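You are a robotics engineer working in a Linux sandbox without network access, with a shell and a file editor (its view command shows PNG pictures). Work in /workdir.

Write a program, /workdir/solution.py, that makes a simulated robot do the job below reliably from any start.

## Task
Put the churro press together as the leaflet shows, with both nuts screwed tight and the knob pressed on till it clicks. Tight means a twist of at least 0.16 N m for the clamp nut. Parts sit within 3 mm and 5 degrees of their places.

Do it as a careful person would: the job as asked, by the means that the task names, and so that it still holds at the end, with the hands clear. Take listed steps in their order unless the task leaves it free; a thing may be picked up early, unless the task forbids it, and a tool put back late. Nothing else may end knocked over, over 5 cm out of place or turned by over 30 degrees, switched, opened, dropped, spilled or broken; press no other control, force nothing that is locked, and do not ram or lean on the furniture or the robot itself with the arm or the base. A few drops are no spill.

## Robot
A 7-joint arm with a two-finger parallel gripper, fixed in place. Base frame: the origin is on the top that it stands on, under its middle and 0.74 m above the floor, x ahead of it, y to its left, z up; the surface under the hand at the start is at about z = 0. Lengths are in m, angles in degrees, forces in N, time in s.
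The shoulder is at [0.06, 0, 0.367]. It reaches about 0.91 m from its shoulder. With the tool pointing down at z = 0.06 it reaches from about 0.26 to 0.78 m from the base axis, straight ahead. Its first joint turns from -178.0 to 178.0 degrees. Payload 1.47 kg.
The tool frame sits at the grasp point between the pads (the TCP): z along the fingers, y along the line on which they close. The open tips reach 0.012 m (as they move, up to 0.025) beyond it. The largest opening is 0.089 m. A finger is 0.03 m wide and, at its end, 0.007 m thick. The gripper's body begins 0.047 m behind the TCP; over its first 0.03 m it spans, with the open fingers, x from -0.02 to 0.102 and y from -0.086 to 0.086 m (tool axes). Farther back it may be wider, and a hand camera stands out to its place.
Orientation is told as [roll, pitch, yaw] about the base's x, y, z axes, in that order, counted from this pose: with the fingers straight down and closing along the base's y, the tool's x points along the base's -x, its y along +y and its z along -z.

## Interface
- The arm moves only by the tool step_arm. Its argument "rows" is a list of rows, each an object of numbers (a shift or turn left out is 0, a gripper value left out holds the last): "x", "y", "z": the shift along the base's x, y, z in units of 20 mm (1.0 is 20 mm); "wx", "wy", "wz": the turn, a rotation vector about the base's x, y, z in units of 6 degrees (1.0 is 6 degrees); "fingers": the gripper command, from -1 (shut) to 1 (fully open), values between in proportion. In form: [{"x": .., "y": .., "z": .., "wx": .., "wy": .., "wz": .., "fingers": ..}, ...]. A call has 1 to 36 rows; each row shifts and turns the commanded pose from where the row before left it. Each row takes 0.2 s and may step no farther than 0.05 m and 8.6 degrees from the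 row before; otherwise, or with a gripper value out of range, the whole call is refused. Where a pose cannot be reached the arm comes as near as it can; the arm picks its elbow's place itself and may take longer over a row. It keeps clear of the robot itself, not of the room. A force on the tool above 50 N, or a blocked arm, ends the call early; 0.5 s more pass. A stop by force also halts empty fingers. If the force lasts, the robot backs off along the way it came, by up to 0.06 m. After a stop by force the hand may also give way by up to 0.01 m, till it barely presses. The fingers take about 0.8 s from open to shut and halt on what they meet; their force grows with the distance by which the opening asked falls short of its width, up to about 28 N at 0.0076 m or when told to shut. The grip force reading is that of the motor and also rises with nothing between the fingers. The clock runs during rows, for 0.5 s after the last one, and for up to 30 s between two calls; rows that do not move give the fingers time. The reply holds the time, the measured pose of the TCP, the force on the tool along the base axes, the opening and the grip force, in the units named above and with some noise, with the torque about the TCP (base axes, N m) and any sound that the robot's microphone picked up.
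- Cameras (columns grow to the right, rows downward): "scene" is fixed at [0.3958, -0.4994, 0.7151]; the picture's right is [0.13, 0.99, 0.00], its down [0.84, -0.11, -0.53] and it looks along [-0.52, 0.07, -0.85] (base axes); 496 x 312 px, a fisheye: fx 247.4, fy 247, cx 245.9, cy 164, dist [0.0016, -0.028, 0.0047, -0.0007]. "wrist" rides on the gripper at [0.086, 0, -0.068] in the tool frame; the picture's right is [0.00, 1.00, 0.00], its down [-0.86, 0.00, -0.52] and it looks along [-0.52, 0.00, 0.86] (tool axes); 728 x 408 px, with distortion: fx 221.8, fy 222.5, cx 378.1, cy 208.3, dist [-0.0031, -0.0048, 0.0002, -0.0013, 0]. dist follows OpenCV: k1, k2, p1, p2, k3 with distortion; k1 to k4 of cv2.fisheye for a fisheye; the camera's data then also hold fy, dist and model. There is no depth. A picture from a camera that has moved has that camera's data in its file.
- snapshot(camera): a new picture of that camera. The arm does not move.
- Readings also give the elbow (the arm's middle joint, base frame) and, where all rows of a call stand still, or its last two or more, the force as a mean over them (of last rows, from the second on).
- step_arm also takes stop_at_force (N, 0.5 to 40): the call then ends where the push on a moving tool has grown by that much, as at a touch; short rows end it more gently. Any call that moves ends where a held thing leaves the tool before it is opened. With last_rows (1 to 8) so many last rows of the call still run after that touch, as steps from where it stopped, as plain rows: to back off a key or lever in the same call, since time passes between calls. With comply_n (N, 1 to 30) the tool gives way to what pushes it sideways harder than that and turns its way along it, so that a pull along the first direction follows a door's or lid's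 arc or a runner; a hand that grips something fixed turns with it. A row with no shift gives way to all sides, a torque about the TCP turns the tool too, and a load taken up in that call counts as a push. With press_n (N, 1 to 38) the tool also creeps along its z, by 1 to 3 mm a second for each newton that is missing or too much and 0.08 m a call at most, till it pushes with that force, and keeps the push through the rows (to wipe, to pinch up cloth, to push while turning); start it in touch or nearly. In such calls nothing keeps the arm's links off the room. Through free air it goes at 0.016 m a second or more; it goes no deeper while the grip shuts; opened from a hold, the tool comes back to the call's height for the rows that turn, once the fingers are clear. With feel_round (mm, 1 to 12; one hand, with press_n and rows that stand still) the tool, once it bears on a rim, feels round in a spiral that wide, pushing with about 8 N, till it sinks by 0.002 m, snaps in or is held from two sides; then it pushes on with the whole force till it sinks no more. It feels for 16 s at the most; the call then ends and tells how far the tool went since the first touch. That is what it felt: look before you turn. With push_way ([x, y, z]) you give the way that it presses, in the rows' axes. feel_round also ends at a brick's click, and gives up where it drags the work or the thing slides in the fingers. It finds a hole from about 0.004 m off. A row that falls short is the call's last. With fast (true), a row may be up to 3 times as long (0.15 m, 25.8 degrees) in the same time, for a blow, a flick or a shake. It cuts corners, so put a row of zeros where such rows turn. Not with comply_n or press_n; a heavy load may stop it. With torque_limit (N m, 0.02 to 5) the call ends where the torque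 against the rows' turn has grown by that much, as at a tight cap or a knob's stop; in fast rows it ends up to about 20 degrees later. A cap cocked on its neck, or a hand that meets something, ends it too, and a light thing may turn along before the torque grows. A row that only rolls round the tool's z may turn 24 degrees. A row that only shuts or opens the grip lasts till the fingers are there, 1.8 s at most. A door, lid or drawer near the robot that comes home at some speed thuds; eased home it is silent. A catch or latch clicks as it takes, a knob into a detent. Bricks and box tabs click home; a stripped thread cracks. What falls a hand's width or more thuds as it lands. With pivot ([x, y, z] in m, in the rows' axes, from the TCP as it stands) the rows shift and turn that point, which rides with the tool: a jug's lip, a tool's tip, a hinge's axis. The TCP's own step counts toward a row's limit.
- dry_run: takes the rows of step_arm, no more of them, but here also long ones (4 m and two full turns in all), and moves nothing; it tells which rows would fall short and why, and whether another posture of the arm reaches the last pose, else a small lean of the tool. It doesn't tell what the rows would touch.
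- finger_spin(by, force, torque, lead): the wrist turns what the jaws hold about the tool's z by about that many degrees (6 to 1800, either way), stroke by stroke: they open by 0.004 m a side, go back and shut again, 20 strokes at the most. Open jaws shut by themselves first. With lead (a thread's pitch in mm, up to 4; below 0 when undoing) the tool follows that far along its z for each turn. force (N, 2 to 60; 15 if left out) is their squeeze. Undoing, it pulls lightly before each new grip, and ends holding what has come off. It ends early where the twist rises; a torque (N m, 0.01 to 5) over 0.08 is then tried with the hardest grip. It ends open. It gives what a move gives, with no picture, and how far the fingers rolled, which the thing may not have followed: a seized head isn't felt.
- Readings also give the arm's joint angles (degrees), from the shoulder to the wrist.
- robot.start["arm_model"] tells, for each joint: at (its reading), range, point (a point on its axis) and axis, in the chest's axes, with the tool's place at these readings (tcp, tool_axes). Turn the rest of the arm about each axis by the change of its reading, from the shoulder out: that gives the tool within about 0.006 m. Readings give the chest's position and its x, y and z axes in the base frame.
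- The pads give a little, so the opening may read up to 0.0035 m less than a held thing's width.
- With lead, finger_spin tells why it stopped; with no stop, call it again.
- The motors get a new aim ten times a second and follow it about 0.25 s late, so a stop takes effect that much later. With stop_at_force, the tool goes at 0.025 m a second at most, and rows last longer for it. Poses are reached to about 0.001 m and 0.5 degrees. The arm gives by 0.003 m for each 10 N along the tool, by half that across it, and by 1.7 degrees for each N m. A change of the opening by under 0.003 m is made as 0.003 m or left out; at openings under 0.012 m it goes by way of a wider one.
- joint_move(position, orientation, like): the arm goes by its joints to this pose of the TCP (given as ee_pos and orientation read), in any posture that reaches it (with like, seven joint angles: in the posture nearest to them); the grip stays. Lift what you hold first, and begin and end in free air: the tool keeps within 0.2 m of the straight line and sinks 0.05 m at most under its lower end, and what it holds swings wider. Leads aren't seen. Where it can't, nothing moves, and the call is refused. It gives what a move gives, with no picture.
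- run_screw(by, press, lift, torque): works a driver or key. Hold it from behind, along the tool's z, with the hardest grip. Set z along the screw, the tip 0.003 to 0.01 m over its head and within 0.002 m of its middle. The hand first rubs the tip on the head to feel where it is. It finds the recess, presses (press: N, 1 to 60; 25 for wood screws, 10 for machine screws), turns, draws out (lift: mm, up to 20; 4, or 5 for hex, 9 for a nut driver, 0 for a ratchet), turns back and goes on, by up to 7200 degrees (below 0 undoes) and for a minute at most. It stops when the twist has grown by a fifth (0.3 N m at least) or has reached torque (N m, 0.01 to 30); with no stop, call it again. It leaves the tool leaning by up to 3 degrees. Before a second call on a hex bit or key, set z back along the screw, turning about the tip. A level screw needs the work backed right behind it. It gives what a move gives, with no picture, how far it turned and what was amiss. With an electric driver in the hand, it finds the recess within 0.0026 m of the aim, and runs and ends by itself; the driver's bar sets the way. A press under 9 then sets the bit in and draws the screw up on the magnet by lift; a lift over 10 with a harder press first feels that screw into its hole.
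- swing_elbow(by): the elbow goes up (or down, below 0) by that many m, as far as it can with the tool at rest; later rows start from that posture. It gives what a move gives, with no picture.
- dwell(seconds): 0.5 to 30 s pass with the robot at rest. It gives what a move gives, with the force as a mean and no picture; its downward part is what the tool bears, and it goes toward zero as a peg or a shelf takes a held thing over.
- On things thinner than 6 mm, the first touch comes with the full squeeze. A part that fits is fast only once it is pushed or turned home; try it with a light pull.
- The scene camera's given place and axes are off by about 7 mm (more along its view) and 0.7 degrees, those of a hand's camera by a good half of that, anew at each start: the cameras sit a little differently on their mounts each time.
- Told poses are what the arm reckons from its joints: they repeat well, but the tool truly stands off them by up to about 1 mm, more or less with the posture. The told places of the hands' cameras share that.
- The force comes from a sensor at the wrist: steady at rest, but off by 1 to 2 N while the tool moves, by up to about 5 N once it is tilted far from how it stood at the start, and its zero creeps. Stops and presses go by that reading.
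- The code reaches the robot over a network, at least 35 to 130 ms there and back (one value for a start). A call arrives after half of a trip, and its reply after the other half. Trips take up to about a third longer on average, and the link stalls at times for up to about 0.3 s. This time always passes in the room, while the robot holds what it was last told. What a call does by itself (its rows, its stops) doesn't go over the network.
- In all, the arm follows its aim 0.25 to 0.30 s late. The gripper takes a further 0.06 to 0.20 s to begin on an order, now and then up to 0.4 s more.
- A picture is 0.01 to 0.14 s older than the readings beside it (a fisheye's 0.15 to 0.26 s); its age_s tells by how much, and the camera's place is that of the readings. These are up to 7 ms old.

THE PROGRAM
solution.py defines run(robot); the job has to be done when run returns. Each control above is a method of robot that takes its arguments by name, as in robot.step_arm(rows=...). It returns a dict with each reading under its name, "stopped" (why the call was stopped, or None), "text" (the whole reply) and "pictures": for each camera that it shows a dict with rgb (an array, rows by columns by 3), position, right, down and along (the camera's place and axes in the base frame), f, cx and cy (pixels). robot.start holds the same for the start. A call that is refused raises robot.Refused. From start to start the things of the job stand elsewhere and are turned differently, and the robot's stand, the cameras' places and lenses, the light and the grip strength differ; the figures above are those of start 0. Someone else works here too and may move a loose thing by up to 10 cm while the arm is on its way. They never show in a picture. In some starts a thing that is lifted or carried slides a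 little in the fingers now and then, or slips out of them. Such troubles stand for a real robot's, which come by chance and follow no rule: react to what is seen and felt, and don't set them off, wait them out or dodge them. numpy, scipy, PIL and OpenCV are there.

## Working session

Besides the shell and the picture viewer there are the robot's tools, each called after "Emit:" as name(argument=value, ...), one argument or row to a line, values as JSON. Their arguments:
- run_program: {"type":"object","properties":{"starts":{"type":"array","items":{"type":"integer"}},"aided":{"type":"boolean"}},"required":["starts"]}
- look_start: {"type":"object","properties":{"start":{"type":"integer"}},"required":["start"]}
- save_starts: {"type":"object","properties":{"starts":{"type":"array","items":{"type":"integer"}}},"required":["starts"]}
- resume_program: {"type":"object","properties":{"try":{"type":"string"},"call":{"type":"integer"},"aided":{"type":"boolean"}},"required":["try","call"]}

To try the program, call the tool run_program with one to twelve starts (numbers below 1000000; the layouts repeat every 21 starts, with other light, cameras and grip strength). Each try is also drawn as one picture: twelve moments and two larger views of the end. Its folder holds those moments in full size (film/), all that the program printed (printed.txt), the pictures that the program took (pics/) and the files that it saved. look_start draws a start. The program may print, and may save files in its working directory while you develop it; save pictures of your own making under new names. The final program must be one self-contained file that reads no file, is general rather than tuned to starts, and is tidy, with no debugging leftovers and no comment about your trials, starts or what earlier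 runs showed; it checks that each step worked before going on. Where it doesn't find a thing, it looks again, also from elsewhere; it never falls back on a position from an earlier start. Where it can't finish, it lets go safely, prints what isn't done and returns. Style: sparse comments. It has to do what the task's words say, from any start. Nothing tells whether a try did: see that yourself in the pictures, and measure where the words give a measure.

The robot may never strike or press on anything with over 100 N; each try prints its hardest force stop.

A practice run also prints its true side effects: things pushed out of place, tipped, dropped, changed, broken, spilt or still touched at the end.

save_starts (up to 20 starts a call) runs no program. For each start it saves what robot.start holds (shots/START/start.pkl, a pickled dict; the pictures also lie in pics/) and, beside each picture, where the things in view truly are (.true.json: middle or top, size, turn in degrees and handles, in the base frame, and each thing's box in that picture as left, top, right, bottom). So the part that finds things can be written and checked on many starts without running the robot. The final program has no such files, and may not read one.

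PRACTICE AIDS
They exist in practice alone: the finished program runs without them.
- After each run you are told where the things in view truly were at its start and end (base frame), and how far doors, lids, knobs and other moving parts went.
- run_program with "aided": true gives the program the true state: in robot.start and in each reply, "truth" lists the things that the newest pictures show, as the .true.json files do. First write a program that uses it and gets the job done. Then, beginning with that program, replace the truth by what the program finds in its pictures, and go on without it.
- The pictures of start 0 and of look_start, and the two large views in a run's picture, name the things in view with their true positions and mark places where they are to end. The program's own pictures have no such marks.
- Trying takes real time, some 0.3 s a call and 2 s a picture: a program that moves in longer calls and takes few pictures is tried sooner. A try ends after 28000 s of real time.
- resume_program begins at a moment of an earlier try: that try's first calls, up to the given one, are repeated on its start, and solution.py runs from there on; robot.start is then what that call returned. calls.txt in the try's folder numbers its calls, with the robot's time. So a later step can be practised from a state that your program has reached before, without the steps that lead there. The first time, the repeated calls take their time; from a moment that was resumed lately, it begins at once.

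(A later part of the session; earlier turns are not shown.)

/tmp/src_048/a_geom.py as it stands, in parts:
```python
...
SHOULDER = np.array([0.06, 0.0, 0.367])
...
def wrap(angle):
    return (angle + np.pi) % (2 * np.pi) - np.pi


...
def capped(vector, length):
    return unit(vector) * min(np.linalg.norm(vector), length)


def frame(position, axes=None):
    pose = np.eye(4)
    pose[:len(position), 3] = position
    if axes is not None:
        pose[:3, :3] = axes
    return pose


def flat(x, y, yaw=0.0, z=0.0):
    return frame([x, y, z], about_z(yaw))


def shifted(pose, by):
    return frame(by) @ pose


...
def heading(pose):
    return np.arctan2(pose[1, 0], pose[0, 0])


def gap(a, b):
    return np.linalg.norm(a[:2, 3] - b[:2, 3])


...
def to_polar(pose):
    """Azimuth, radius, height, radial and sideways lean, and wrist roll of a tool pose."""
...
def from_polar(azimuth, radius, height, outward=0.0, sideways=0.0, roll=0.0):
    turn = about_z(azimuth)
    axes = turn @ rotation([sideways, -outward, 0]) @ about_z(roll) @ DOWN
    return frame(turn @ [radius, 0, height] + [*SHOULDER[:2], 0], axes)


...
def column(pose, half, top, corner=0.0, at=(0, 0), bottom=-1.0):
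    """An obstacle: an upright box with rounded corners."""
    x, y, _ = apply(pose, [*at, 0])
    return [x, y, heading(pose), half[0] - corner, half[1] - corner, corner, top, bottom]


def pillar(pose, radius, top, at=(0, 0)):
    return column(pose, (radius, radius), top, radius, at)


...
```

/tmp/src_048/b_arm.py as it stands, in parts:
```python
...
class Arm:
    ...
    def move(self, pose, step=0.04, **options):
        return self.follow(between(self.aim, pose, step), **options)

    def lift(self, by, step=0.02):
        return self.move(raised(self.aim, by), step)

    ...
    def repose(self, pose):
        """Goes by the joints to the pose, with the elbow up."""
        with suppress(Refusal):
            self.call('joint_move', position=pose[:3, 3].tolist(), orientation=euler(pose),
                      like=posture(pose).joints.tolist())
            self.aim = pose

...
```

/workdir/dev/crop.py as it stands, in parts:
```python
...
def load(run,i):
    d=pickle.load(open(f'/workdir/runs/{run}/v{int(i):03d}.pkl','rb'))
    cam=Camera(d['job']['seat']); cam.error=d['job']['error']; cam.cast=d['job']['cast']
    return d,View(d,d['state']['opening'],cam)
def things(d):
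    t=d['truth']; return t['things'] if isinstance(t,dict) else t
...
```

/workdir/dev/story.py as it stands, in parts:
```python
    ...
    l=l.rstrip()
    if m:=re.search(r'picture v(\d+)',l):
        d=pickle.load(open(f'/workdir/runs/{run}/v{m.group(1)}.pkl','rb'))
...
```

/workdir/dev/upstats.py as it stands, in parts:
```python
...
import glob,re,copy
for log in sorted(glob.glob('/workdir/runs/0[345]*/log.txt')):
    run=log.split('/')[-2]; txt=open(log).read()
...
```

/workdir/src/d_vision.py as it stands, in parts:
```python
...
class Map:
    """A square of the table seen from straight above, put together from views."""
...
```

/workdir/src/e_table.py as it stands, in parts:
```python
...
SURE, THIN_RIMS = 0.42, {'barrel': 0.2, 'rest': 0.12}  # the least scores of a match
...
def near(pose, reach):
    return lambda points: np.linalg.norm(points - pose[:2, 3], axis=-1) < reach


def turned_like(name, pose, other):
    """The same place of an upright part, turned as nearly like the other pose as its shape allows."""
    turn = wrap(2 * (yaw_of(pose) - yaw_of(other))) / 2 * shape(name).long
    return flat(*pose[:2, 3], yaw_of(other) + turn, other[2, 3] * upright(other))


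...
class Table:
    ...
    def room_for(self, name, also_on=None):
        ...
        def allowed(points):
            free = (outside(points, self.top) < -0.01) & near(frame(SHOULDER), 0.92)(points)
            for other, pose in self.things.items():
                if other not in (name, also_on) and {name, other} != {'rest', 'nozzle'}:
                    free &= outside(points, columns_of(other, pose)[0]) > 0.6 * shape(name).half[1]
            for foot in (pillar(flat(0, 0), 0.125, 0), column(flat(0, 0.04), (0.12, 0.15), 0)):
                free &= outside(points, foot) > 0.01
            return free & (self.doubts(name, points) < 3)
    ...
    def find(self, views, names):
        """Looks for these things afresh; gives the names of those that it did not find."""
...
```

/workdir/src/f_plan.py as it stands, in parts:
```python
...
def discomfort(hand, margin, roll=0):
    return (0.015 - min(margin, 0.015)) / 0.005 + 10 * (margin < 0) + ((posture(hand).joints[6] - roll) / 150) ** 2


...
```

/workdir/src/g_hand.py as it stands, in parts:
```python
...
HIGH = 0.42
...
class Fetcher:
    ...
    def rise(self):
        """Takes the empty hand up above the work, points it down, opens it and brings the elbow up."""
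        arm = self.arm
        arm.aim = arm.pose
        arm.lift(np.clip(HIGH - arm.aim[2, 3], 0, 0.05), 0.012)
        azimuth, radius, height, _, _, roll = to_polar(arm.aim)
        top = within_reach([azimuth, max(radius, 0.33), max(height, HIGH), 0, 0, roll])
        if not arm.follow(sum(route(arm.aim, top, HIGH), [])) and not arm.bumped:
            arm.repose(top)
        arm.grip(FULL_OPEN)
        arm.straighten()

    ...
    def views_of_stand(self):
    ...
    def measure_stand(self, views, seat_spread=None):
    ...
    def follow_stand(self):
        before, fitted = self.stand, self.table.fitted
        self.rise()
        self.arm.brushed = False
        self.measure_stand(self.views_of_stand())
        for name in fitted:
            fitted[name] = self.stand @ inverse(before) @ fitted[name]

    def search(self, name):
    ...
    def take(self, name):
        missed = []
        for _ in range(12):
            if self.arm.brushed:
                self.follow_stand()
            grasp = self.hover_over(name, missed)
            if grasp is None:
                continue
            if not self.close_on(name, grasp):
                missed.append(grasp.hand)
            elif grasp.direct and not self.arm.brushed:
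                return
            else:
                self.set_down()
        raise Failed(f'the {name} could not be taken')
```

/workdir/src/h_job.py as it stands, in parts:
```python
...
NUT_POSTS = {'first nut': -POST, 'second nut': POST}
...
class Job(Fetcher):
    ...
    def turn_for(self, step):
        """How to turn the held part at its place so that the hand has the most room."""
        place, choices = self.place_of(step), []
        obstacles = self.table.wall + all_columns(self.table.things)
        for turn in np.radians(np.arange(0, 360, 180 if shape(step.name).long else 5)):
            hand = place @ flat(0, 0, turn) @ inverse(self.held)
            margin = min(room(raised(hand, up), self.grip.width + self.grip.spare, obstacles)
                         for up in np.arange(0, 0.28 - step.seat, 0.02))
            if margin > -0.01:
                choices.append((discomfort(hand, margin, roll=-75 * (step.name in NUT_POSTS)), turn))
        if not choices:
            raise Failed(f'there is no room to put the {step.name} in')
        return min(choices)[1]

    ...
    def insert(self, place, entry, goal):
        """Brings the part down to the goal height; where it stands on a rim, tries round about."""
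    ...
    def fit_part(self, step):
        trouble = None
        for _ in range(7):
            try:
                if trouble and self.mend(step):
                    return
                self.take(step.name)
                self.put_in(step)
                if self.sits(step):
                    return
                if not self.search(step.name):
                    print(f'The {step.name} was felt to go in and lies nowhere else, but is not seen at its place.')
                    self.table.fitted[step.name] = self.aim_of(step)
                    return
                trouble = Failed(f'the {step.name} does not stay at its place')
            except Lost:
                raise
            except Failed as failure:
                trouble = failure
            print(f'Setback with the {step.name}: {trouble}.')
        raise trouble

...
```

View /tmp/a.png

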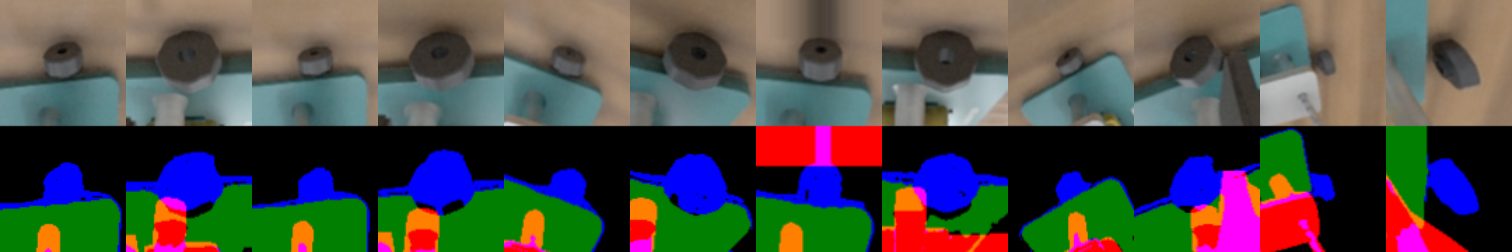

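```bash
cd /workdir; cat dev/loc.py; time python3 dev/loc.py '05[012]*' nut 2>&1 | tail -40
```

```text
import sys,re,glob,copy
sys.path.insert(0,'/workdir/dev')
from crop import *
pat,name=sys.argv[1],sys.argv[2]
key={'holder':'nozzle holder','nozzle':'star nozzle','plunger':'plunger'}.get(name,name)
for f in sorted(glob.glob(f'/workdir/runs/{pat}/log.txt')):
    run=f.split('/')[3]
    for m in re.finditer(r'> locate \(v(\d+) v(\d+)\) ([\w ]*'+name+r')\n',open(f).read()):
        try: (d0,v0),(d1,v1)=load(run,m[1]),load(run,m[2])
        except Exception as e: continue
        if not d1['truth']: continue
        t=Table(); t.__dict__.update(copy.deepcopy(d1['job']['table']))
        n=m[3]
        if n not in t.things: continue
        up,share=t.locate_upright(v1,n)
        spot=shape(n).middle(t.things[n])[:2]
        sc,ly=t.toppled([v0,v1],n,spot)
        pose=t.locate([v0,v1],n)
        tr=[x for x in things(d1) if key in x['name']]
        if not tr: print(run,m[2],'no truth'); continue
        tr=min(tr,key=lambda x:np.linalg.norm(np.array(x['centre'])[:2]-spot))
        if pose is None: print(run,m[2],'None share %.2f study %.2f'%(share,sc),tr['centre'],tr['tilt']); continue
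        print(run,m[2],'share %.2f study %.2f %s'%(share,sc,ly is not None and round(np.degrees(tilt_of(ly)))),'-> tilt %d true %d'%(round(np.degrees(tilt_of(pose))),tr['tilt']),'err',np.round(1e3*(shape(n).middle(pose)-tr['centre']),1),'yaw %.0f'%np.degrees(yaw_of(pose)),tr['yaw'])
052_start271 107 share 0.82 study 0.87 False -> tilt 0 true 0 err [-0.7  1.2 -0.5] yaw 86 -110.0
052_start271 115 share 0.85 study 0.86 False -> tilt 0 true 0 err [-0.7  0.4 -0.5] yaw -0 3.0
052_start271 125 share 0.64 study 0.80 False -> tilt 180 true 180 err [-0.1 -0.8 -0.5] yaw -0 -94.0
052_start271 127 None share 0.00 study 0.54 [0.423, -0.223, 0.008] 180
052_start271 130 share 0.66 study 0.81 False -> tilt 180 true 180 err [-0.3 -0.7 -0.5] yaw -0 -94.0
052_start271 132 None share 0.00 study 0.55 [0.423, -0.223, 0.008] 180
052_start271 141 None share 0.00 study 0.73 [0.1, -0.521, 0.008] 0
052_start271 144 share 0.79 study 0.89 False -> tilt 0 true 0 err [-0.   0.8 -0.5] yaw -0 170.0
052_start273 97 share 0.79 study 0.89 False -> tilt 0 true 0 err [ 0.4 -0.1 -0.5] yaw -0 -103.0
052_start273 105 share 0.78 study 0.86 False -> tilt 0 true 0 err [ 0.6 -0.4 -0.5] yaw -0 -139.0
052_start273 108 share 0.81 study 0.90 False -> tilt 0 true 0 err [ 1.  -0.  -0.5] yaw 165 26.0
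052_start275 109 share 0.80 study 0.89 False -> tilt 0 true 0 err [ 0.2 -0.7 -0.5] yaw -0 2.0
052_start275 115 share 0.86 study 0.85 False -> tilt 0 true 0 err [-0.7 -0.1 -0.5] yaw -0 35.0
052_start276 85 share 0.82 study 0.77 False -> tilt 0 true 0 err [-1.1  1.  -0.5] yaw -0 47.0
052_start276 88 share 0.82 study 0.86 False -> tilt 0 true 0 err [-1.3  0.1 -0.5] yaw -13 33.0
052_start276 98 share 0.79 study 0.73 False -> tilt 0 true 0 err [-1.2  0.5 -0.5] yaw -0 97.0
052_start276 101 share 0.81 study 0.88 False -> tilt 0 true 0 err [-1.3  1.  -0.5] yaw -5 98.0
052_start276 107 share 0.82 study 0.90 False -> tilt 0 true 0 err [-1.2 -0.2 -0.5] yaw -0 31.0
052_start276 110 share 0.88 study 0.89 False -> tilt 0 true 0 err [-0.9 -0.3 -0.5] yaw -14 17.0
052_start277 113 share 0.83 study 0.89 False -> tilt 0 true 0 err [-0.7 -0.3 -0.5] yaw -0 -113.0
052_start277 116 share 0.86 study 0.88 False -> tilt 0 true 0 err [-0.9 -0.5 -0.5] yaw -42 -156.0
052_start277 124 share 0.84 study 0.86 False -> tilt 0 true 0 err [-0.7  0.5 -0.5] yaw -0 -124.0
052_start277 127 share 0.88 study 0.91 False -> tilt 0 true 0 err [-0.7 -0.4 -0.5] yaw -3 -127.0
052_start278 81 share 0.85 study 0.88 False -> tilt 0 true 0 err [ 0.5  0.9 -0.5] yaw -0 -86.0
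052_start278 91 share 0.82 study 0.90 False -> tilt 0 true 0 err [ 0.9  0.1 -0.5] yaw -0 85.0
052_start278 94 share 0.86 study 0.86 False -> tilt 0 true 0 err [ 1.1  0.3 -0.5] yaw 24 107.0
052_start278 101 share 0.82 study 0.87 False -> tilt 0 true 0 err [ 0.9 -0.3 -0.5] yaw -0 -149.0
052_start278 104 share 0.85 study 0.89 False -> tilt 0 true 0 err [ 0.1 -0.6 -0.5] yaw -37 175.0
052_start279 120 share 0.91 study 0.83 False -> tilt 0 true 0 err [-0.4  0.9 -0.5] yaw -0 -169.0
052_start279 126 share 0.88 study 0.86 False -> tilt 0 true 0 err [ 0.4  0.9 -0.5] yaw -0 78.0
052_start280 121 share 0.81 study 0.90 False -> tilt 0 true 0 err [-1.1  0.8 -0.5] yaw -0 -152.0
052_start280 127 share 0.80 study 0.86 False -> tilt 0 true 0 err [-0.3 -1.4 -0.5] yaw -0 117.0
052_start280 130 share 0.88 study 0.90 False -> tilt 0 true 0 err [ 0.2 -0.8 -0.5] yaw -115 1.0
052_start281 138 share 0.83 study 0.89 False -> tilt 0 true 0 err [ 0.5  0.7 -0.5] yaw -0 -42.0
052_start281 141 share 0.84 study 0.92 False -> tilt 0 true 0 err [ 0.2  0.3 -0.5] yaw -9 -56.0
052_start281 149 share 0.78 study 0.88 False -> tilt 0 true 0 err [ 0.3  0.7 -0.5] yaw -0 -91.0
052_start281 152 share 0.84 study 0.91 False -> tilt 0 true 0 err [ 0.4  0.  -0.5] yaw -85 -175.0
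052_start282 119 share 0.81 study 0.88 False -> tilt 0 true 0 err [-0.4 -1.  -0.5] yaw -0 118.0
052_start282 131 share 0.82 study 0.89 False -> tilt 0 true 0 err [-0.4 -1.5 -0.5] yaw -0 -53.0
052_start282 134 share 0.82 study 0.91 False -> tilt 0 true 0 err [-0.9 -0.7 -0.5] yaw -54 -106.0
real	1m31.914s
user	1m30.036s
sys	0m1.594s
```

```bash
cd /workdir; python3 dev/loc.py '0[45]*' nut > /tmp/nutloc.txt 2>&1; wc -l /tmp/nutloc.txt; grep -v "tilt 0 true 0" /tmp/nutloc.txt | cut -c1-120
```

```text
269 /tmp/nutloc.txt
044_start240 106 share 0.75 study 0.88 False -> tilt 0 true 180 err [ 0.2  0.2 -0.5] yaw -0 7.0
044_start240 109 share 0.57 study 0.88 False -> tilt 180 true 180 err [ 0.8 -0.5 -0.5] yaw -6 -14.0
045_start240 8 share 0.73 study 0.89 False -> tilt 0 true 180 err [ 0.2  0.2 -0.5] yaw -0 7.0
045_start240 16 share 0.50 study 0.90 90 -> tilt 90 true 90 err [0.3 0.6 0.4] yaw 35 -55.0
045_start240 26 share 0.37 study 0.81 90 -> tilt 90 true 90 err [ 1.5 -0.5  0.4] yaw -125 -41.0
045_start240 28 share 0.48 study 0.86 90 -> tilt 90 true 90 err [-0.5 -0.5  0.4] yaw -130 -41.0
048_start249 73 None share 0.00 study 0.43 [0.276, 0.427, 0.008] 0
050_start259 88 share 0.49 study 0.84 90 -> tilt 90 true 90 err [ 0.5 -0.9  0.4] yaw 10 103.0
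050_start259 90 share 0.46 study 0.83 90 -> tilt 90 true 90 err [0.5 1.1 0.4] yaw -5 103.0
050_start259 92 share 0.49 study 0.85 90 -> tilt 90 true 90 err [ 0.5 -2.9  0.4] yaw 20 103.0
050_start259 94 share 0.50 study 0.83 90 -> tilt 90 true 90 err [0.5 1.1 0.4] yaw -5 103.0
050_start259 96 share 0.43 study 0.85 90 -> tilt 90 true 90 err [ 2.5 -0.9  0.4] yaw -155 103.0
050_start259 98 share 0.34 study 0.82 90 -> tilt 90 true 90 err [4.5 1.1 0.4] yaw 180 103.0
050_start259 100 share 0.51 study 0.85 90 -> tilt 90 true 90 err [ 0.5 -2.9  0.4] yaw 30 103.0
050_start259 102 share 0.49 study 0.82 90 -> tilt 90 true 90 err [4.5 1.1 0.4] yaw 180 103.0
050_start259 104 share 0.52 study 0.85 90 -> tilt 90 true 90 err [ 0.5 -2.9  0.4] yaw 25 103.0
050_start259 106 share 0.37 study 0.84 90 -> tilt 90 true 90 err [0.5 1.1 0.4] yaw -0 103.0
050_start259 108 share 0.43 study 0.84 90 -> tilt 90 true 90 err [ 0.5 -2.9  0.4] yaw 30 103.0
050_start259 110 share 0.41 study 0.83 90 -> tilt 90 true 90 err [0.5 1.1 0.4] yaw -0 103.0
050_start259 115 share 0.41 study 0.85 90 -> tilt 90 true 90 err [ 2.5 -0.9  0.4] yaw -150 103.0
050_start259 117 share 0.40 study 0.84 90 -> tilt 90 true 90 err [0.5 1.1 0.4] yaw -5 103.0
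050_start259 119 share 0.44 study 0.85 90 -> tilt 90 true 90 err [ 0.5 -2.9  0.4] yaw 30 103.0
050_start259 121 share 0.41 study 0.83 90 -> tilt 90 true 90 err [0.5 1.1 0.4] yaw -5 103.0
050_start259 123 share 0.41 study 0.86 90 -> tilt 90 true 90 err [ 2.5 -0.9  0.4] yaw -155 103.0
050_start259 125 share 0.44 study 0.83 90 -> tilt 90 true 90 err [0.5 1.1 0.4] yaw -5 103.0
050_start259 127 share 0.58 study 0.86 90 -> tilt 90 true 90 err [ 2.5 -0.9  0.4] yaw -155 103.0
050_start259 129 share 0.45 study 0.83 90 -> tilt 90 true 90 err [0.5 1.1 0.4] yaw -5 103.0
050_start259 131 share 0.43 study 0.85 90 -> tilt 90 true 90 err [ 0.5 -2.9  0.4] yaw 25 103.0
050_start259 133 share 0.38 study 0.83 90 -> tilt 90 true 90 err [0.5 1.1 0.4] yaw -5 103.0
050_start259 135 share 0.44 study 0.86 90 -> tilt 90 true 90 err [ 2.5 -0.9  0.4] yaw -155 103.0
050_start259 137 share 0.45 study 0.84 90 -> tilt 90 true 90 err [0.5 1.1 0.4] yaw -5 103.0
050_start259 142 share 0.41 study 0.86 90 -> tilt 90 true 90 err [ 0.5 -2.9  0.4] yaw 30 103.0
050_start259 144 share 0.45 study 0.83 90 -> tilt 90 true 90 err [4.5 1.1 0.4] yaw 180 103.0
050_start259 146 share 0.39 study 0.85 90 -> tilt 90 true 90 err [ 0.5 -2.9  0.4] yaw 30 103.0
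050_start259 148 share 0.40 study 0.82 90 -> tilt 90 true 90 err [4.5 1.1 0.4] yaw 175 103.0
050_start259 150 share 0.47 study 0.85 90 -> tilt 90 true 90 err [ 0.5 -2.9  0.4] yaw 25 103.0
050_start259 152 share 0.45 study 0.83 90 -> tilt 90 true 90 err [0.5 1.1 0.4] yaw -5 103.0
050_start259 154 share 0.41 study 0.85 90 -> tilt 90 true 90 err [ 0.5 -2.9  0.4] yaw 25 103.0
050_start259 156 share 0.38 study 0.83 90 -> tilt 90 true 90 err [0.5 1.1 0.4] yaw -0 103.0
050_start259 158 share 0.45 study 0.85 90 -> tilt 90 true 90 err [ 0.5 -2.9  0.4] yaw 25 103.0
050_start259 160 share 0.43 study 0.82 90 -> tilt 90 true 90 err [0.5 1.1 0.4] yaw -0 103.0
050_start259 162 share 0.51 study 0.85 90 -> tilt 90 true 90 err [ 0.5 -2.9  0.4] yaw 30 103.0
050_start259 164 share 0.33 study 0.82 90 -> tilt 90 true 90 err [0.5 1.1 0.4] yaw -0 103.0
050_start259 169 share 0.53 study 0.85 90 -> tilt 90 true 90 err [ 0.5 -2.9  0.4] yaw 25 103.0
050_start259 171 share 0.40 study 0.83 90 -> tilt 90 true 90 err [0.5 1.1 0.4] yaw -0 103.0
050_start259 173 share 0.47 study 0.85 90 -> tilt 90 true 90 err [ 0.5 -2.9  0.4] yaw 25 103.0
050_start259 175 share 0.46 study 0.84 90 -> tilt 90 true 90 err [0.5 1.1 0.4] yaw -0 103.0
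050_start259 177 share 0.44 study 0.84 90 -> tilt 90 true 90 err [ 0.5 -2.9  0.4] yaw 30 103.0
050_start259 179 share 0.41 study 0.84 90 -> tilt 90 true 90 err [4.5 1.1 0.4] yaw 175 103.0
050_start259 181 share 0.51 study 0.84 90 -> tilt 90 true 90 err [ 0.5 -2.9  0.4] yaw 25 103.0
050_start259 183 share 0.40 study 0.84 90 -> tilt 90 true 90 err [0.5 1.1 0.4] yaw -5 103.0
050_start259 185 share 0.38 study 0.85 90 -> tilt 90 true 90 err [ 2.5 -0.9  0.4] yaw -155 103.0
050_start259 187 share 0.43 study 0.80 90 -> tilt 90 true 90 err [-1.5 -0.9  0.4] yaw -165 103.0
050_start259 189 share 0.46 study 0.80 90 -> tilt 90 true 90 err [2.5 1.1 0.4] yaw -165 103.0
052_start270 142 share 0.53 study 0.71 False -> tilt 0 true 90 err [-13.5 -12.8  -7.5] yaw -0 142.0
052_start270 151 share 0.39 study 0.71 90 -> tilt 90 true 90 err [2.5 0.5 0.4] yaw 65 142.0
052_start270 153 share 0.47 study 0.73 90 -> tilt 90 true 90 err [2.5 4.5 0.4] yaw -105 142.0
052_start270 155 share 0.00 study 0.68 90 -> tilt 90 true 90 err [2.5 2.5 0.4] yaw 80 142.0
052_start270 158 None share 0.00 study 0.04 [0.634, -0.01, 0.015] 90
052_start270 168 share 0.00 study 0.55 90 -> tilt 90 true 90 err [11.4  6.4  0.4] yaw -150 142.0
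052_start270 171 None share 0.00 study 0.03 [0.634, -0.009, 0.015] 90
052_start270 174 None share 0.00 study 0.24 [0.635, -0.009, 0.015] 90
052_start270 184 None share 0.00 study 0.00 [0.426, -0.285, 0.008] 0
052_start270 194 None share 0.00 study 0.05 [0.426, -0.285, 0.008] 0
052_start270 204 None share 0.00 study 0.05 [0.426, -0.285, 0.008] 0
052_start271 125 share 0.64 study 0.80 False -> tilt 180 true 180 err [-0.1 -0.8 -0.5] yaw -0 -94.0
052_start271 127 None share 0.00 study 0.54 [0.423, -0.223, 0.008] 180
052_start271 130 share 0.66 study 0.81 False -> tilt 180 true 180 err [-0.3 -0.7 -0.5] yaw -0 -94.0
052_start271 132 None share 0.00 study 0.55 [0.423, -0.223, 0.008] 180
052_start271 141 None share 0.00 study 0.73 [0.1, -0.521, 0.008] 0
```

```bash
cd /workdir; python3 - <<'E'
def sub(p,a,b):
    s=open(p).read(); assert s.count(a)==1,(p,a,s.count(a)); open(p,'w').write(s.replace(a,b))
T,G,P,J='src/e_table.py','src/g_hand.py','src/f_plan.py','src/h_job.py'
sub(T,"            for foot in (pillar(flat(0, 0), 0.125, 0), column(flat(0, 0.04), (0.12, 0.15), 0)):",
      "            for foot in (pillar(flat(0, 0), 0.125, 0), column(flat(-0.2, 0.04), (0.32, 0.15), 0)):")
sub(G,'''        arm.lift(np.clip(HIGH - arm.aim[2, 3], 0, 0.05), 0.012)
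        azimuth, radius, height, _, _, roll = to_polar(arm.aim)
''','''        for _ in range(3):
            if arm.lift(np.clip(HIGH - arm.aim[2, 3], 0, 0.05), 0.012) or arm.bumped:
                break
            roomier = (from_polar(to_polar(arm.aim)[0], 0.4, 0) - arm.aim)[:2, 3]
            arm.move(shifted(arm.aim, capped(roomier, 0.008)), 0.004, stop_at_force=3)
        azimuth, radius, height, _, _, roll = to_polar(arm.aim)
''')
sub(G,'''            arm.repose(top)
''','''            arm.brushed |= height < 0.3
            arm.repose(top)
''')
sub(G,'''        self.measure_stand(self.views_of_stand())
''','''        views = self.views_of_stand()
        score, found = Map(views, before[:2, 3], 0.32).find('stand', near(before, 0.17))
        found = turned_like('stand', found, before)
        if score > SURE and gap(found, before) + 0.1 * abs(wrap(heading(found) - heading(before))) > 0.012:
            self.table.things['stand'] = found
            views += self.views_of_stand()
        self.measure_stand(views)
''')
sub(J,'''                choices.append((discomfort(hand, margin, roll=-75 * (step.name in NUT_POSTS)), turn))
''','''                cramp = max(0, 0.225 - gap(hand, frame(SHOULDER))) / 0.003  # the elbow is at its stop there
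                choices.append((discomfort(hand, margin, roll=-75 * (step.name in NUT_POSTS)) + cramp, turn))
''')
sub(J,'''                if not self.search(step.name):
''','''                self.follow_stand()
                if not self.search(step.name):
''')
E
sed -n 1,62p src/a_geom.py
cat > /tmp/fs.py <<'E'
import sys; sys.path.insert(0,'/workdir/dev')
from crop import *
import glob,re
for log in sorted(glob.glob('/workdir/runs/0[345]*/log.txt')):
    run=log.split('/')[-2]; txt=open(log).read()
    for m in list(re.finditer(r'> follow_stand((?:.*\n)*?)< follow_stand',txt))[:2]:
        idx=re.findall(r'picture v(\d+)',m.group(1))
        try: L=[load(run,i) for i in idx]
        except Exception: continue
        if not L: continue
        d=L[0][0]; before=d['job']['table']['things']['stand']
        score,found=Map([v for _,v in L],before[:2,3],0.32).find('stand',near(before,0.17)); found=turned_like('stand',found,before)
        print(run,len(L),len(d['job']['table']['fitted']),'score %.2f gap %.1f yaw %.1f'%(score,1e3*gap(found,before),np.degrees(wrap(heading(found)-heading(before)))))
E
python3 /tmp/fs.py
```

```text
"""Puts the churro press together, guided by the wrist camera and the force sensor."""
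from collections import namedtuple
from contextlib import suppress
from functools import cached_property, lru_cache
from itertools import islice, product

import cv2
import numpy as np
from scipy.ndimage import gaussian_filter1d
from scipy.spatial.transform import Rotation

UP = np.array([0.0, 0.0, 1.0])
DOWN = np.diag([1.0, -1.0, -1.0])  # fingers down, camera towards +x
SHOULDER = np.array([0.06, 0.0, 0.367])
FULL_OPEN = 0.089


class Failed(Exception):
    """A step did not work."""


# ---------------------------------------------------------------- geometry

def rotation(vector):
    return cv2.Rodrigues(np.asarray(vector, float))[0]


def rotvec(matrix):
    return Rotation.from_matrix(matrix).as_rotvec()


def about_z(angle):
    return rotation(UP * angle)


def wrap(angle):
    return (angle + np.pi) % (2 * np.pi) - np.pi


def unit(vector):
    return vector / max(np.linalg.norm(vector), 1e-9)


def capped(vector, length):
    return unit(vector) * min(np.linalg.norm(vector), length)


def frame(position, axes=None):
    pose = np.eye(4)
    pose[:len(position), 3] = position
    if axes is not None:
        pose[:3, :3] = axes
    return pose


def flat(x, y, yaw=0.0, z=0.0):
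    return frame([x, y, z], about_z(yaw))


def shifted(pose, by):
    return frame(by) @ pose

038_start121 4 6 score 0.35 gap 0.0 yaw 0.4
038_start121 4 6 score 0.35 gap 0.0 yaw 0.4
038_start124 4 1 score 0.66 gap 0.0 yaw -0.9
038_start124 4 1 score 0.66 gap 0.0 yaw -0.8
038_start57 4 11 score 0.32 gap 0.0 yaw 0.6
040_start206 4 6 score 0.34 gap 0.0 yaw 1.8
040_start206 4 6 score 0.33 gap 0.0 yaw 1.8
040_start211 3 5 score 0.36 gap 0.0 yaw 0.5
040_start211 3 5 score 0.36 gap 0.0 yaw 0.6
044_start237 3 10 score 0.33 gap 0.0 yaw -0.1
044_start237 3 10 score 0.33 gap 0.0 yaw -0.2
044_start240 4 8 score 0.33 gap 0.0 yaw -0.1
044_start242 3 5 score 0.38 gap 0.0 yaw 0.9
044_start242 3 5 score 0.38 gap 0.0 yaw 0.9
048_start254 3 10 score 0.33 gap 0.0 yaw -1.7
048_start255 3 2 score 0.40 gap 0.0 yaw -1.4
048_start255 3 2 score 0.40 gap 0.0 yaw -1.5
048_start258 3 8 score 0.34 gap 5.7 yaw -0.1
048_start258 3 8 score 0.36 gap 14.0 yaw 0.3
050_start259 3 8 score 0.31 gap 0.0 yaw -1.7
050_start259 3 8 score 0.32 gap 0.0 yaw -1.6
050_start260 4 8 score 0.32 gap 0.0 yaw 1.2
050_start260 4 8 score 0.32 gap 0.0 yaw 1.4
050_start261 4 8 score 0.33 gap 0.0 yaw -0.0
050_start262 4 9 score 0.34 gap 0.0 yaw -0.0
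051_start263 3 6 score 0.35 gap 0.0 yaw 1.0
051_start267 4 0 score 0.94 gap 0.0 yaw 0.6
051_start267 4 0 score 0.94 gap 0.0 yaw 0.6
052_start267 4 3 score 0.42 gap 65.5 yaw -15.4
```

```bash
cd /workdir && cat build.sh && wc -l src/*.py && cat src/g_hand.py
```

```text
#!/bin/bash
cd /workdir
if [ "$1" = final ]; then cat src/[a-z]_*.py > solution.py; else cat src/[a-z]_*.py dev/hook.py "$@" > solution.py; fi
python3 -c "import ast;ast.parse(open('solution.py').read())"
  196 src/a_geom.py
  153 src/b_arm.py
  122 src/c_parts.py
  338 src/d_vision.py
  229 src/e_table.py
  279 src/f_plan.py
  308 src/g_hand.py
  316 src/h_job.py
 1941 total

# ---------------------------------------------------------------- fetching parts

SURVEY = [(-80, 0.33, 0), (-62, 0.38, 33), (-22, 0.38, 33), (0, 0.33, 0), (22, 0.38, 33), (62, 0.38, 33), (80, 0.33, 0)]
HIGH = 0.42
EVERYTHING = ['stand'] + LOOSE[:-2] + ['rest'] + LOOSE[-2:]
SEAT_SPREAD = [0.003, 0.003, 0.004, 0.007, 0.007, 0.007]


class Lost(Failed):
    """A part is nowhere to be seen."""


class Fetcher:
    """Finds parts, takes them and keeps track of how they sit in the fingers."""

    def __init__(self, robot):
        self.arm, self.table = Arm(robot), Table()
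        self.camera = Camera(inverse(self.arm.pose) @ told_pose(robot.start['pictures']['wrist']))
        self.name = self.grip = self.held = self.held_view = None

    @property
    def stand(self):
        return self.table.things['stand']

    def look(self):
        return View(self.arm.robot.snapshot(camera='wrist')['pictures']['wrist'], self.arm.opening, self.camera)

    def cross(self, poses):
        for batch in stages(poses):
            if not self.arm.follow(batch, still=batch[-1] is poses[-1]):
                if self.arm.bumped:
                    raise Failed('the arm met something on its way')
                self.arm.straighten()
                reached = np.argmin([np.linalg.norm(pose - self.arm.aim) for pose in batch])
                if not self.arm.follow(batch[reached:], still=1):
                    raise Failed('the arm did not get where it should')
            self.arm.straighten()

    def way_to(self, pose, lowest=0.0):
        """The poses across to above the pose, with a load as low as may be, and those down to it; or None."""
        arm, obstacles = self.arm, self.table.obstacles()
        load = placed(self.held, shape(self.name).spheres) if arm.holding else None
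        legs = way(arm.aim, pose, arm.opening, obstacles, load, lowest)
        if legs is None:
            return None
        up, across, down = legs
        low = arm.holding and across and not lowest and kept_low(arm.aim, across, arm.opening, obstacles, load)
        return low if low and not wrings(low) and arm.can_follow(low, arm.opening) else up + across, down

    def descend(self, poses):
        if not self.arm.follow(poses, still=1, stop_at_force=6):
            raise Failed('the arm met something on its way down')

    def go(self, pose, lowest=0.0):
        legs = self.way_to(pose, lowest)
        if legs is None:
            raise Failed('the arm has no clear way')
        self.cross(legs[0])
        self.descend(legs[1])

    def rise(self):
        """Takes the empty hand up above the work, points it down, opens it and brings the elbow up."""
        arm = self.arm
        arm.aim = arm.pose
        for _ in range(3):
            if arm.lift(np.clip(HIGH - arm.aim[2, 3], 0, 0.05), 0.012) or arm.bumped:
                break
            roomier = (from_polar(to_polar(arm.aim)[0], 0.4, 0) - arm.aim)[:2, 3]
            arm.move(shifted(arm.aim, capped(roomier, 0.008)), 0.004, stop_at_force=3)
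        azimuth, radius, height, _, _, roll = to_polar(arm.aim)
        top = within_reach([azimuth, max(radius, 0.33), max(height, HIGH), 0, 0, roll])
        if not arm.follow(sum(route(arm.aim, top, HIGH), [])) and not arm.bumped:
            arm.brushed |= height < 0.3
            arm.repose(top)
        arm.grip(FULL_OPEN)
        arm.straighten()

    def survey(self, turn=0):
        views = []
        for azimuth, radius, lean in SURVEY[::1 if to_polar(self.arm.aim)[0] < 0 else -1]:
            pose = from_polar(np.radians(azimuth + turn), radius, HIGH, np.radians(lean), 0, np.radians(3 * turn))
            self.cross(sum(route(self.arm.aim, pose, HIGH, 0.38), []))
            views.append(self.look())
        return views

    def get_bearings(self):
        arm = self.arm
        arm.grip(FULL_OPEN)
        arm.lift(max(0.0, HIGH - arm.aim[2, 3]), 0.04)
        arm.repose(from_polar(to_polar(arm.aim)[0], 0.35, HIGH))
        views = self.survey()
        self.camera.balance(views)
        self.table.find_room(views)
        if self.table.find(views, ['stand']):
            views += self.survey(turn=14)
            if self.table.find(views, ['stand']):
                raise Failed('the stand is not to be seen')
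        self.table.find(views, EVERYTHING)
        views += self.views_of_stand()
        self.measure_stand(views, SEAT_SPREAD)
        self.table.find(views, EVERYTHING[1:])

    def views_of_stand(self):
        hands = [self.stand @ flat(0, 0, turn, 0.31) @ frame([0], DOWN) for turn in np.radians([50, 130, 230, 310])]
        hands = [hand for hand in hands if room(hand, self.arm.opening, self.table.obstacles()) > 0]
        views = []
        for hand in sorted(hands, key=lambda hand: to_polar(hand)[5]):
            self.go(hand)
            views.append(self.look())
        return views

    def measure_stand(self, views, seat_spread=None):
        if not views:
            return
        edges = shape('stand').edges
        pose, _ = fit(views, edges[edges[:, 2] == BASE_TOP], self.stand, [0.01, 0.01, 0, 0, 0, 0.05],
                      reaches=(9, 6, 4), seat_spread=seat_spread)
        pose, _ = fit(views, edges, pose, [0.01, 0.01, 0.002, 0, 0, 0.05], reaches=(5, 3, 2, 1.5), seat_spread=seat_spread)
        self.table.things['stand'] = flat(*pose[:2, 3], heading(pose))

    def follow_stand(self):
        before, fitted = self.stand, self.table.fitted
        self.rise()
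        self.arm.brushed = False
        views = self.views_of_stand()
        score, found = Map(views, before[:2, 3], 0.32).find('stand', near(before, 0.17))
        found = turned_like('stand', found, before)
        if score > SURE and gap(found, before) + 0.1 * abs(wrap(heading(found) - heading(before))) > 0.012:
            self.table.things['stand'] = found
            views += self.views_of_stand()
        self.measure_stand(views)
        for name in fitted:
            fitted[name] = self.stand @ inverse(before) @ fitted[name]

    def search(self, name):
        self.rise()
        for turn in (14, -14, 0):
            views = self.survey(turn)
            self.table.refresh(views)
            if self.table.find_again(views, name):
                return True
        return False

    def approach(self, hand, opening):
        """The poses up, across and down to just short of the hand pose; None if the arm cannot get there."""
        legs = way(self.arm.aim, backed(hand), opening, self.table.obstacles(), lowest=0.27)
        return legs if legs and self.arm.can_follow(sum(legs, []) + [hand], opening) else None

    def choose_grasp(self, name, missed):
        """The best grasp that the arm can reach; after a second miss, one unlike those that have missed."""
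        table, pose = self.table, self.table.things[name]
        askew = upright(pose) and table.on_stand(name, pose) or table.doubts(name, shape(name).middle(pose)[:2]) == 2
        choices = [] if askew else grasps(name, pose, table.obstacles(but=name))
        choices.sort(key=lambda grasp: sum(np.linalg.norm(grasp.hand - hand) < 0.5 for hand in missed[1:]))
        for grasp in choices[:16]:
            if legs := self.approach(grasp.hand, grasp.grip.width + grasp.grip.spare):
                return grasp, legs
        return None

    def drag(self, name):
        """Draws a part that cannot be taken where it lies into the open, with the shut fingertips."""
        arm, table, pose = self.arm, self.table, self.table.things[name]
        shift = way_into_open(name, pose, table)
        table.doubt(name)
        for hand in pressings(name, pose, shift, table.obstacles(but=name, wall_back=0.01))[:16]:
            if legs := self.approach(hand, 0):
                break
        else:
            del table.things[name]
            raise Failed(f'there is no room to take the {name}')
        self.cross(legs[0] + legs[1])
        arm.grip(0)
        self.descend(legs[2] + [backed(hand, 0.035)])
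        tips = lowest_of(placed(hand, finger_spheres(0)))
        way_in = [hand, raised(hand, -0.6 * tips)] if rolls(name, pose) else [backed(hand, -0.02)]
        if all(arm.move(step, 0.003, stop_at_force=3) for step in way_in):
            arm.move(shifted(arm.aim, shift), 0.004, stop_at_force=6)
        else:
            arm.move(shifted(arm.aim, shift), 0.005, press_n=5, push_way=[0, 0, -1])
        table.things[name] = shifted(pose, shift - UP * apply(pose, shape(name).points)[:, 2].min())
        arm.move(backed(arm.aim), 0.015)
        self.rise()

    def hover_over(self, name, missed):
        """Brings the open fingers over the part; gives the grasp, or None if it does not lie as expected."""
        arm, table = self.arm, self.table
        if name not in table.things and not self.search(name):
            raise Lost(f'the {name} is not to be seen')
        if arm.drift > 12:
            self.rise()
        planned_at, choice = table.things[name], self.choose_grasp(name, missed)
        if choice is None:
            return self.drag(name)
        grasp, (up, across, down) = choice
        opening = grasp.grip.width + grasp.grip.spare
        self.cross(up + across)
        views = [self.look()]
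        table.refresh(views)
        if gap(table.things[name], planned_at) > 0.015 or room(backed(grasp.hand), opening, table.obstacles()) < -0.01:
            return None
        arm.grip(opening)
        self.descend(down)
        views.append(self.look())
        pose = table.locate(views, name)
        if pose is not None:
            table.things[name] = pose
            hand, turn = pose @ inverse(planned_at) @ grasp.hand, wrap(yaw_of(pose) - yaw_of(planned_at))
            alike = abs(tilt_of(pose) - tilt_of(planned_at)) < 0.1 and abs(pose - planned_at)[2, 3] < ON_STAND / 2
            if alike and abs(turn) < 0.5 and room(hand, opening, table.obstacles(but=name)) > -0.008:
                return grasp._replace(hand=hand)
            if alike and 0.5 < abs(turn) < 1.1:  # a small part's turn reads differently from different sides
                pivot = frame(shape(name).middle(pose))
                table.things[name] = pivot @ flat(0, 0, -turn / 2) @ inverse(pivot) @ pose
        arm.follow(down[::-1] + (up + across)[-1:])
        if pose is None:
            missed.append(grasp.hand)
            table.doubt(name)
            arm.grip(FULL_OPEN)
            table.find_again([views[-1], self.look()], name, planned_at[:2, 3], 0.25)
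        return None

    def close_on(self, name, grasp):
        arm, grip = self.arm, grasp.grip
        arm.move(backed(grasp.hand, 0.045))
        arm.aim = arm.pose
        there = arm.move(grasp.hand, 0.004, still=1, stop_at_force=4)
        if there or not grasp.direct and (arm.aim - grasp.hand)[2, 3] < 0.003 and arm.lift(0.0007):
            arm.grip(grip.width - (0.004 if name == 'ring' else 0.012))
            view = self.look()
            pose = self.table.gripped(view, name, grasp) if arm.grips(grip.width) else None
            if pose is not None:
                self.name, self.grip, self.held, self.held_view = name, grip, inverse(view.hand) @ pose, view
                del self.table.things[name]
                arm.holding = True
                self.lift_clear()
                return True
            if arm.opening < grip.width:
                self.table.doubt(name)
            arm.grip(grip.width + grip.spare)
        arm.move(backed(grasp.hand))
        return False

    def lift_clear(self):
        arm, load = self.arm, placed(self.held, shape(self.name).spheres)
        low = raised(arm.aim, 0.022)
        shift = way_out(low, arm.opening, load, self.table)
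        poses = [low, shifted(low, shift), raised(shifted(low, shift), 0.023)]
        arm.follow([pose for a, b in zip([arm.aim] + poses, poses) for pose in between(a, b, 0.012)])

    def check_held(self):
        """Measures anew how the part sits in the fingers; True if it has slid."""
        view, edges = self.look(), shape(self.name).edges
        before = self.held_view.hand @ self.held
        if unmoved(self.held_view, view, edges, before):
            return False
        bias = inverse(fit_held(self.held_view, edges, before, STRAIGHT)[0]) @ before
        expected = view.hand @ self.held @ inverse(bias)
        pose, share = slid_to(view, edges, expected)
        held = inverse(view.hand) @ pose @ bias
        slid = share > 0.3 and abs(apply(held, edges[:, :3]) - apply(self.held, edges[:, :3])).max() > 0.001
        if slid:
            self.held, self.held_view = held, view
        return slid

    def let_go(self):
        self.arm.holding = False
        self.arm.grip(self.grip.width + self.grip.spare)

    def spot_for_held(self, lowest):
        arm, opening = self.arm, self.grip.width + self.grip.spare
        for _, setting in settings(self.name, arm.aim @ self.held, arm.aim, self.grip.width)[:9:2]:
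            for hand in islice(resting_places(self.name, self.held, setting, arm.aim, opening, self.table), 8):
                legs = self.way_to(raised(hand, 0.025), lowest)
                if legs and arm.can_follow(sum(legs, []) + [hand], arm.opening):
                    return hand, legs
        raise Failed(f'there is no room to put the {self.name} down')

    def set_down(self, lowest=0.0):
        """Puts the held part down at a free spot, as nearly upright as the hand can bring it."""
        arm, part = self.arm, shape(self.name)
        hand, (across, down) = self.spot_for_held(lowest)
        self.cross(across)
        if arm.follow(down, stop_at_force=4) and arm.move(raised(hand, 0.006), 0.003, stop_at_force=2):
            arm.move(raised(hand, -0.003), 0.0007, stop_at_force=1.5)
        pose = arm.pose @ self.held
        tilt = min(part.tilts, key=lambda tilt: abs(tilt - tilt_of(pose)))
        yaw = yaw_of(pose) if upright(pose) else np.arctan2(pose[1, 2], pose[0, 2])
        self.table.things[self.name] = part.resting(part.middle(pose), yaw, tilt)
        self.let_go()
        arm.rest()
        arm.move(backed(arm.aim), 0.015)

    def take(self, name):
        missed = []
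        for _ in range(12):
            if self.arm.brushed:
                self.follow_stand()
            grasp = self.hover_over(name, missed)
            if grasp is None:
                continue
            if not self.close_on(name, grasp):
                missed.append(grasp.hand)
            elif grasp.direct and not self.arm.brushed:
                return
            else:
                self.set_down()
        raise Failed(f'the {name} could not be taken')
```

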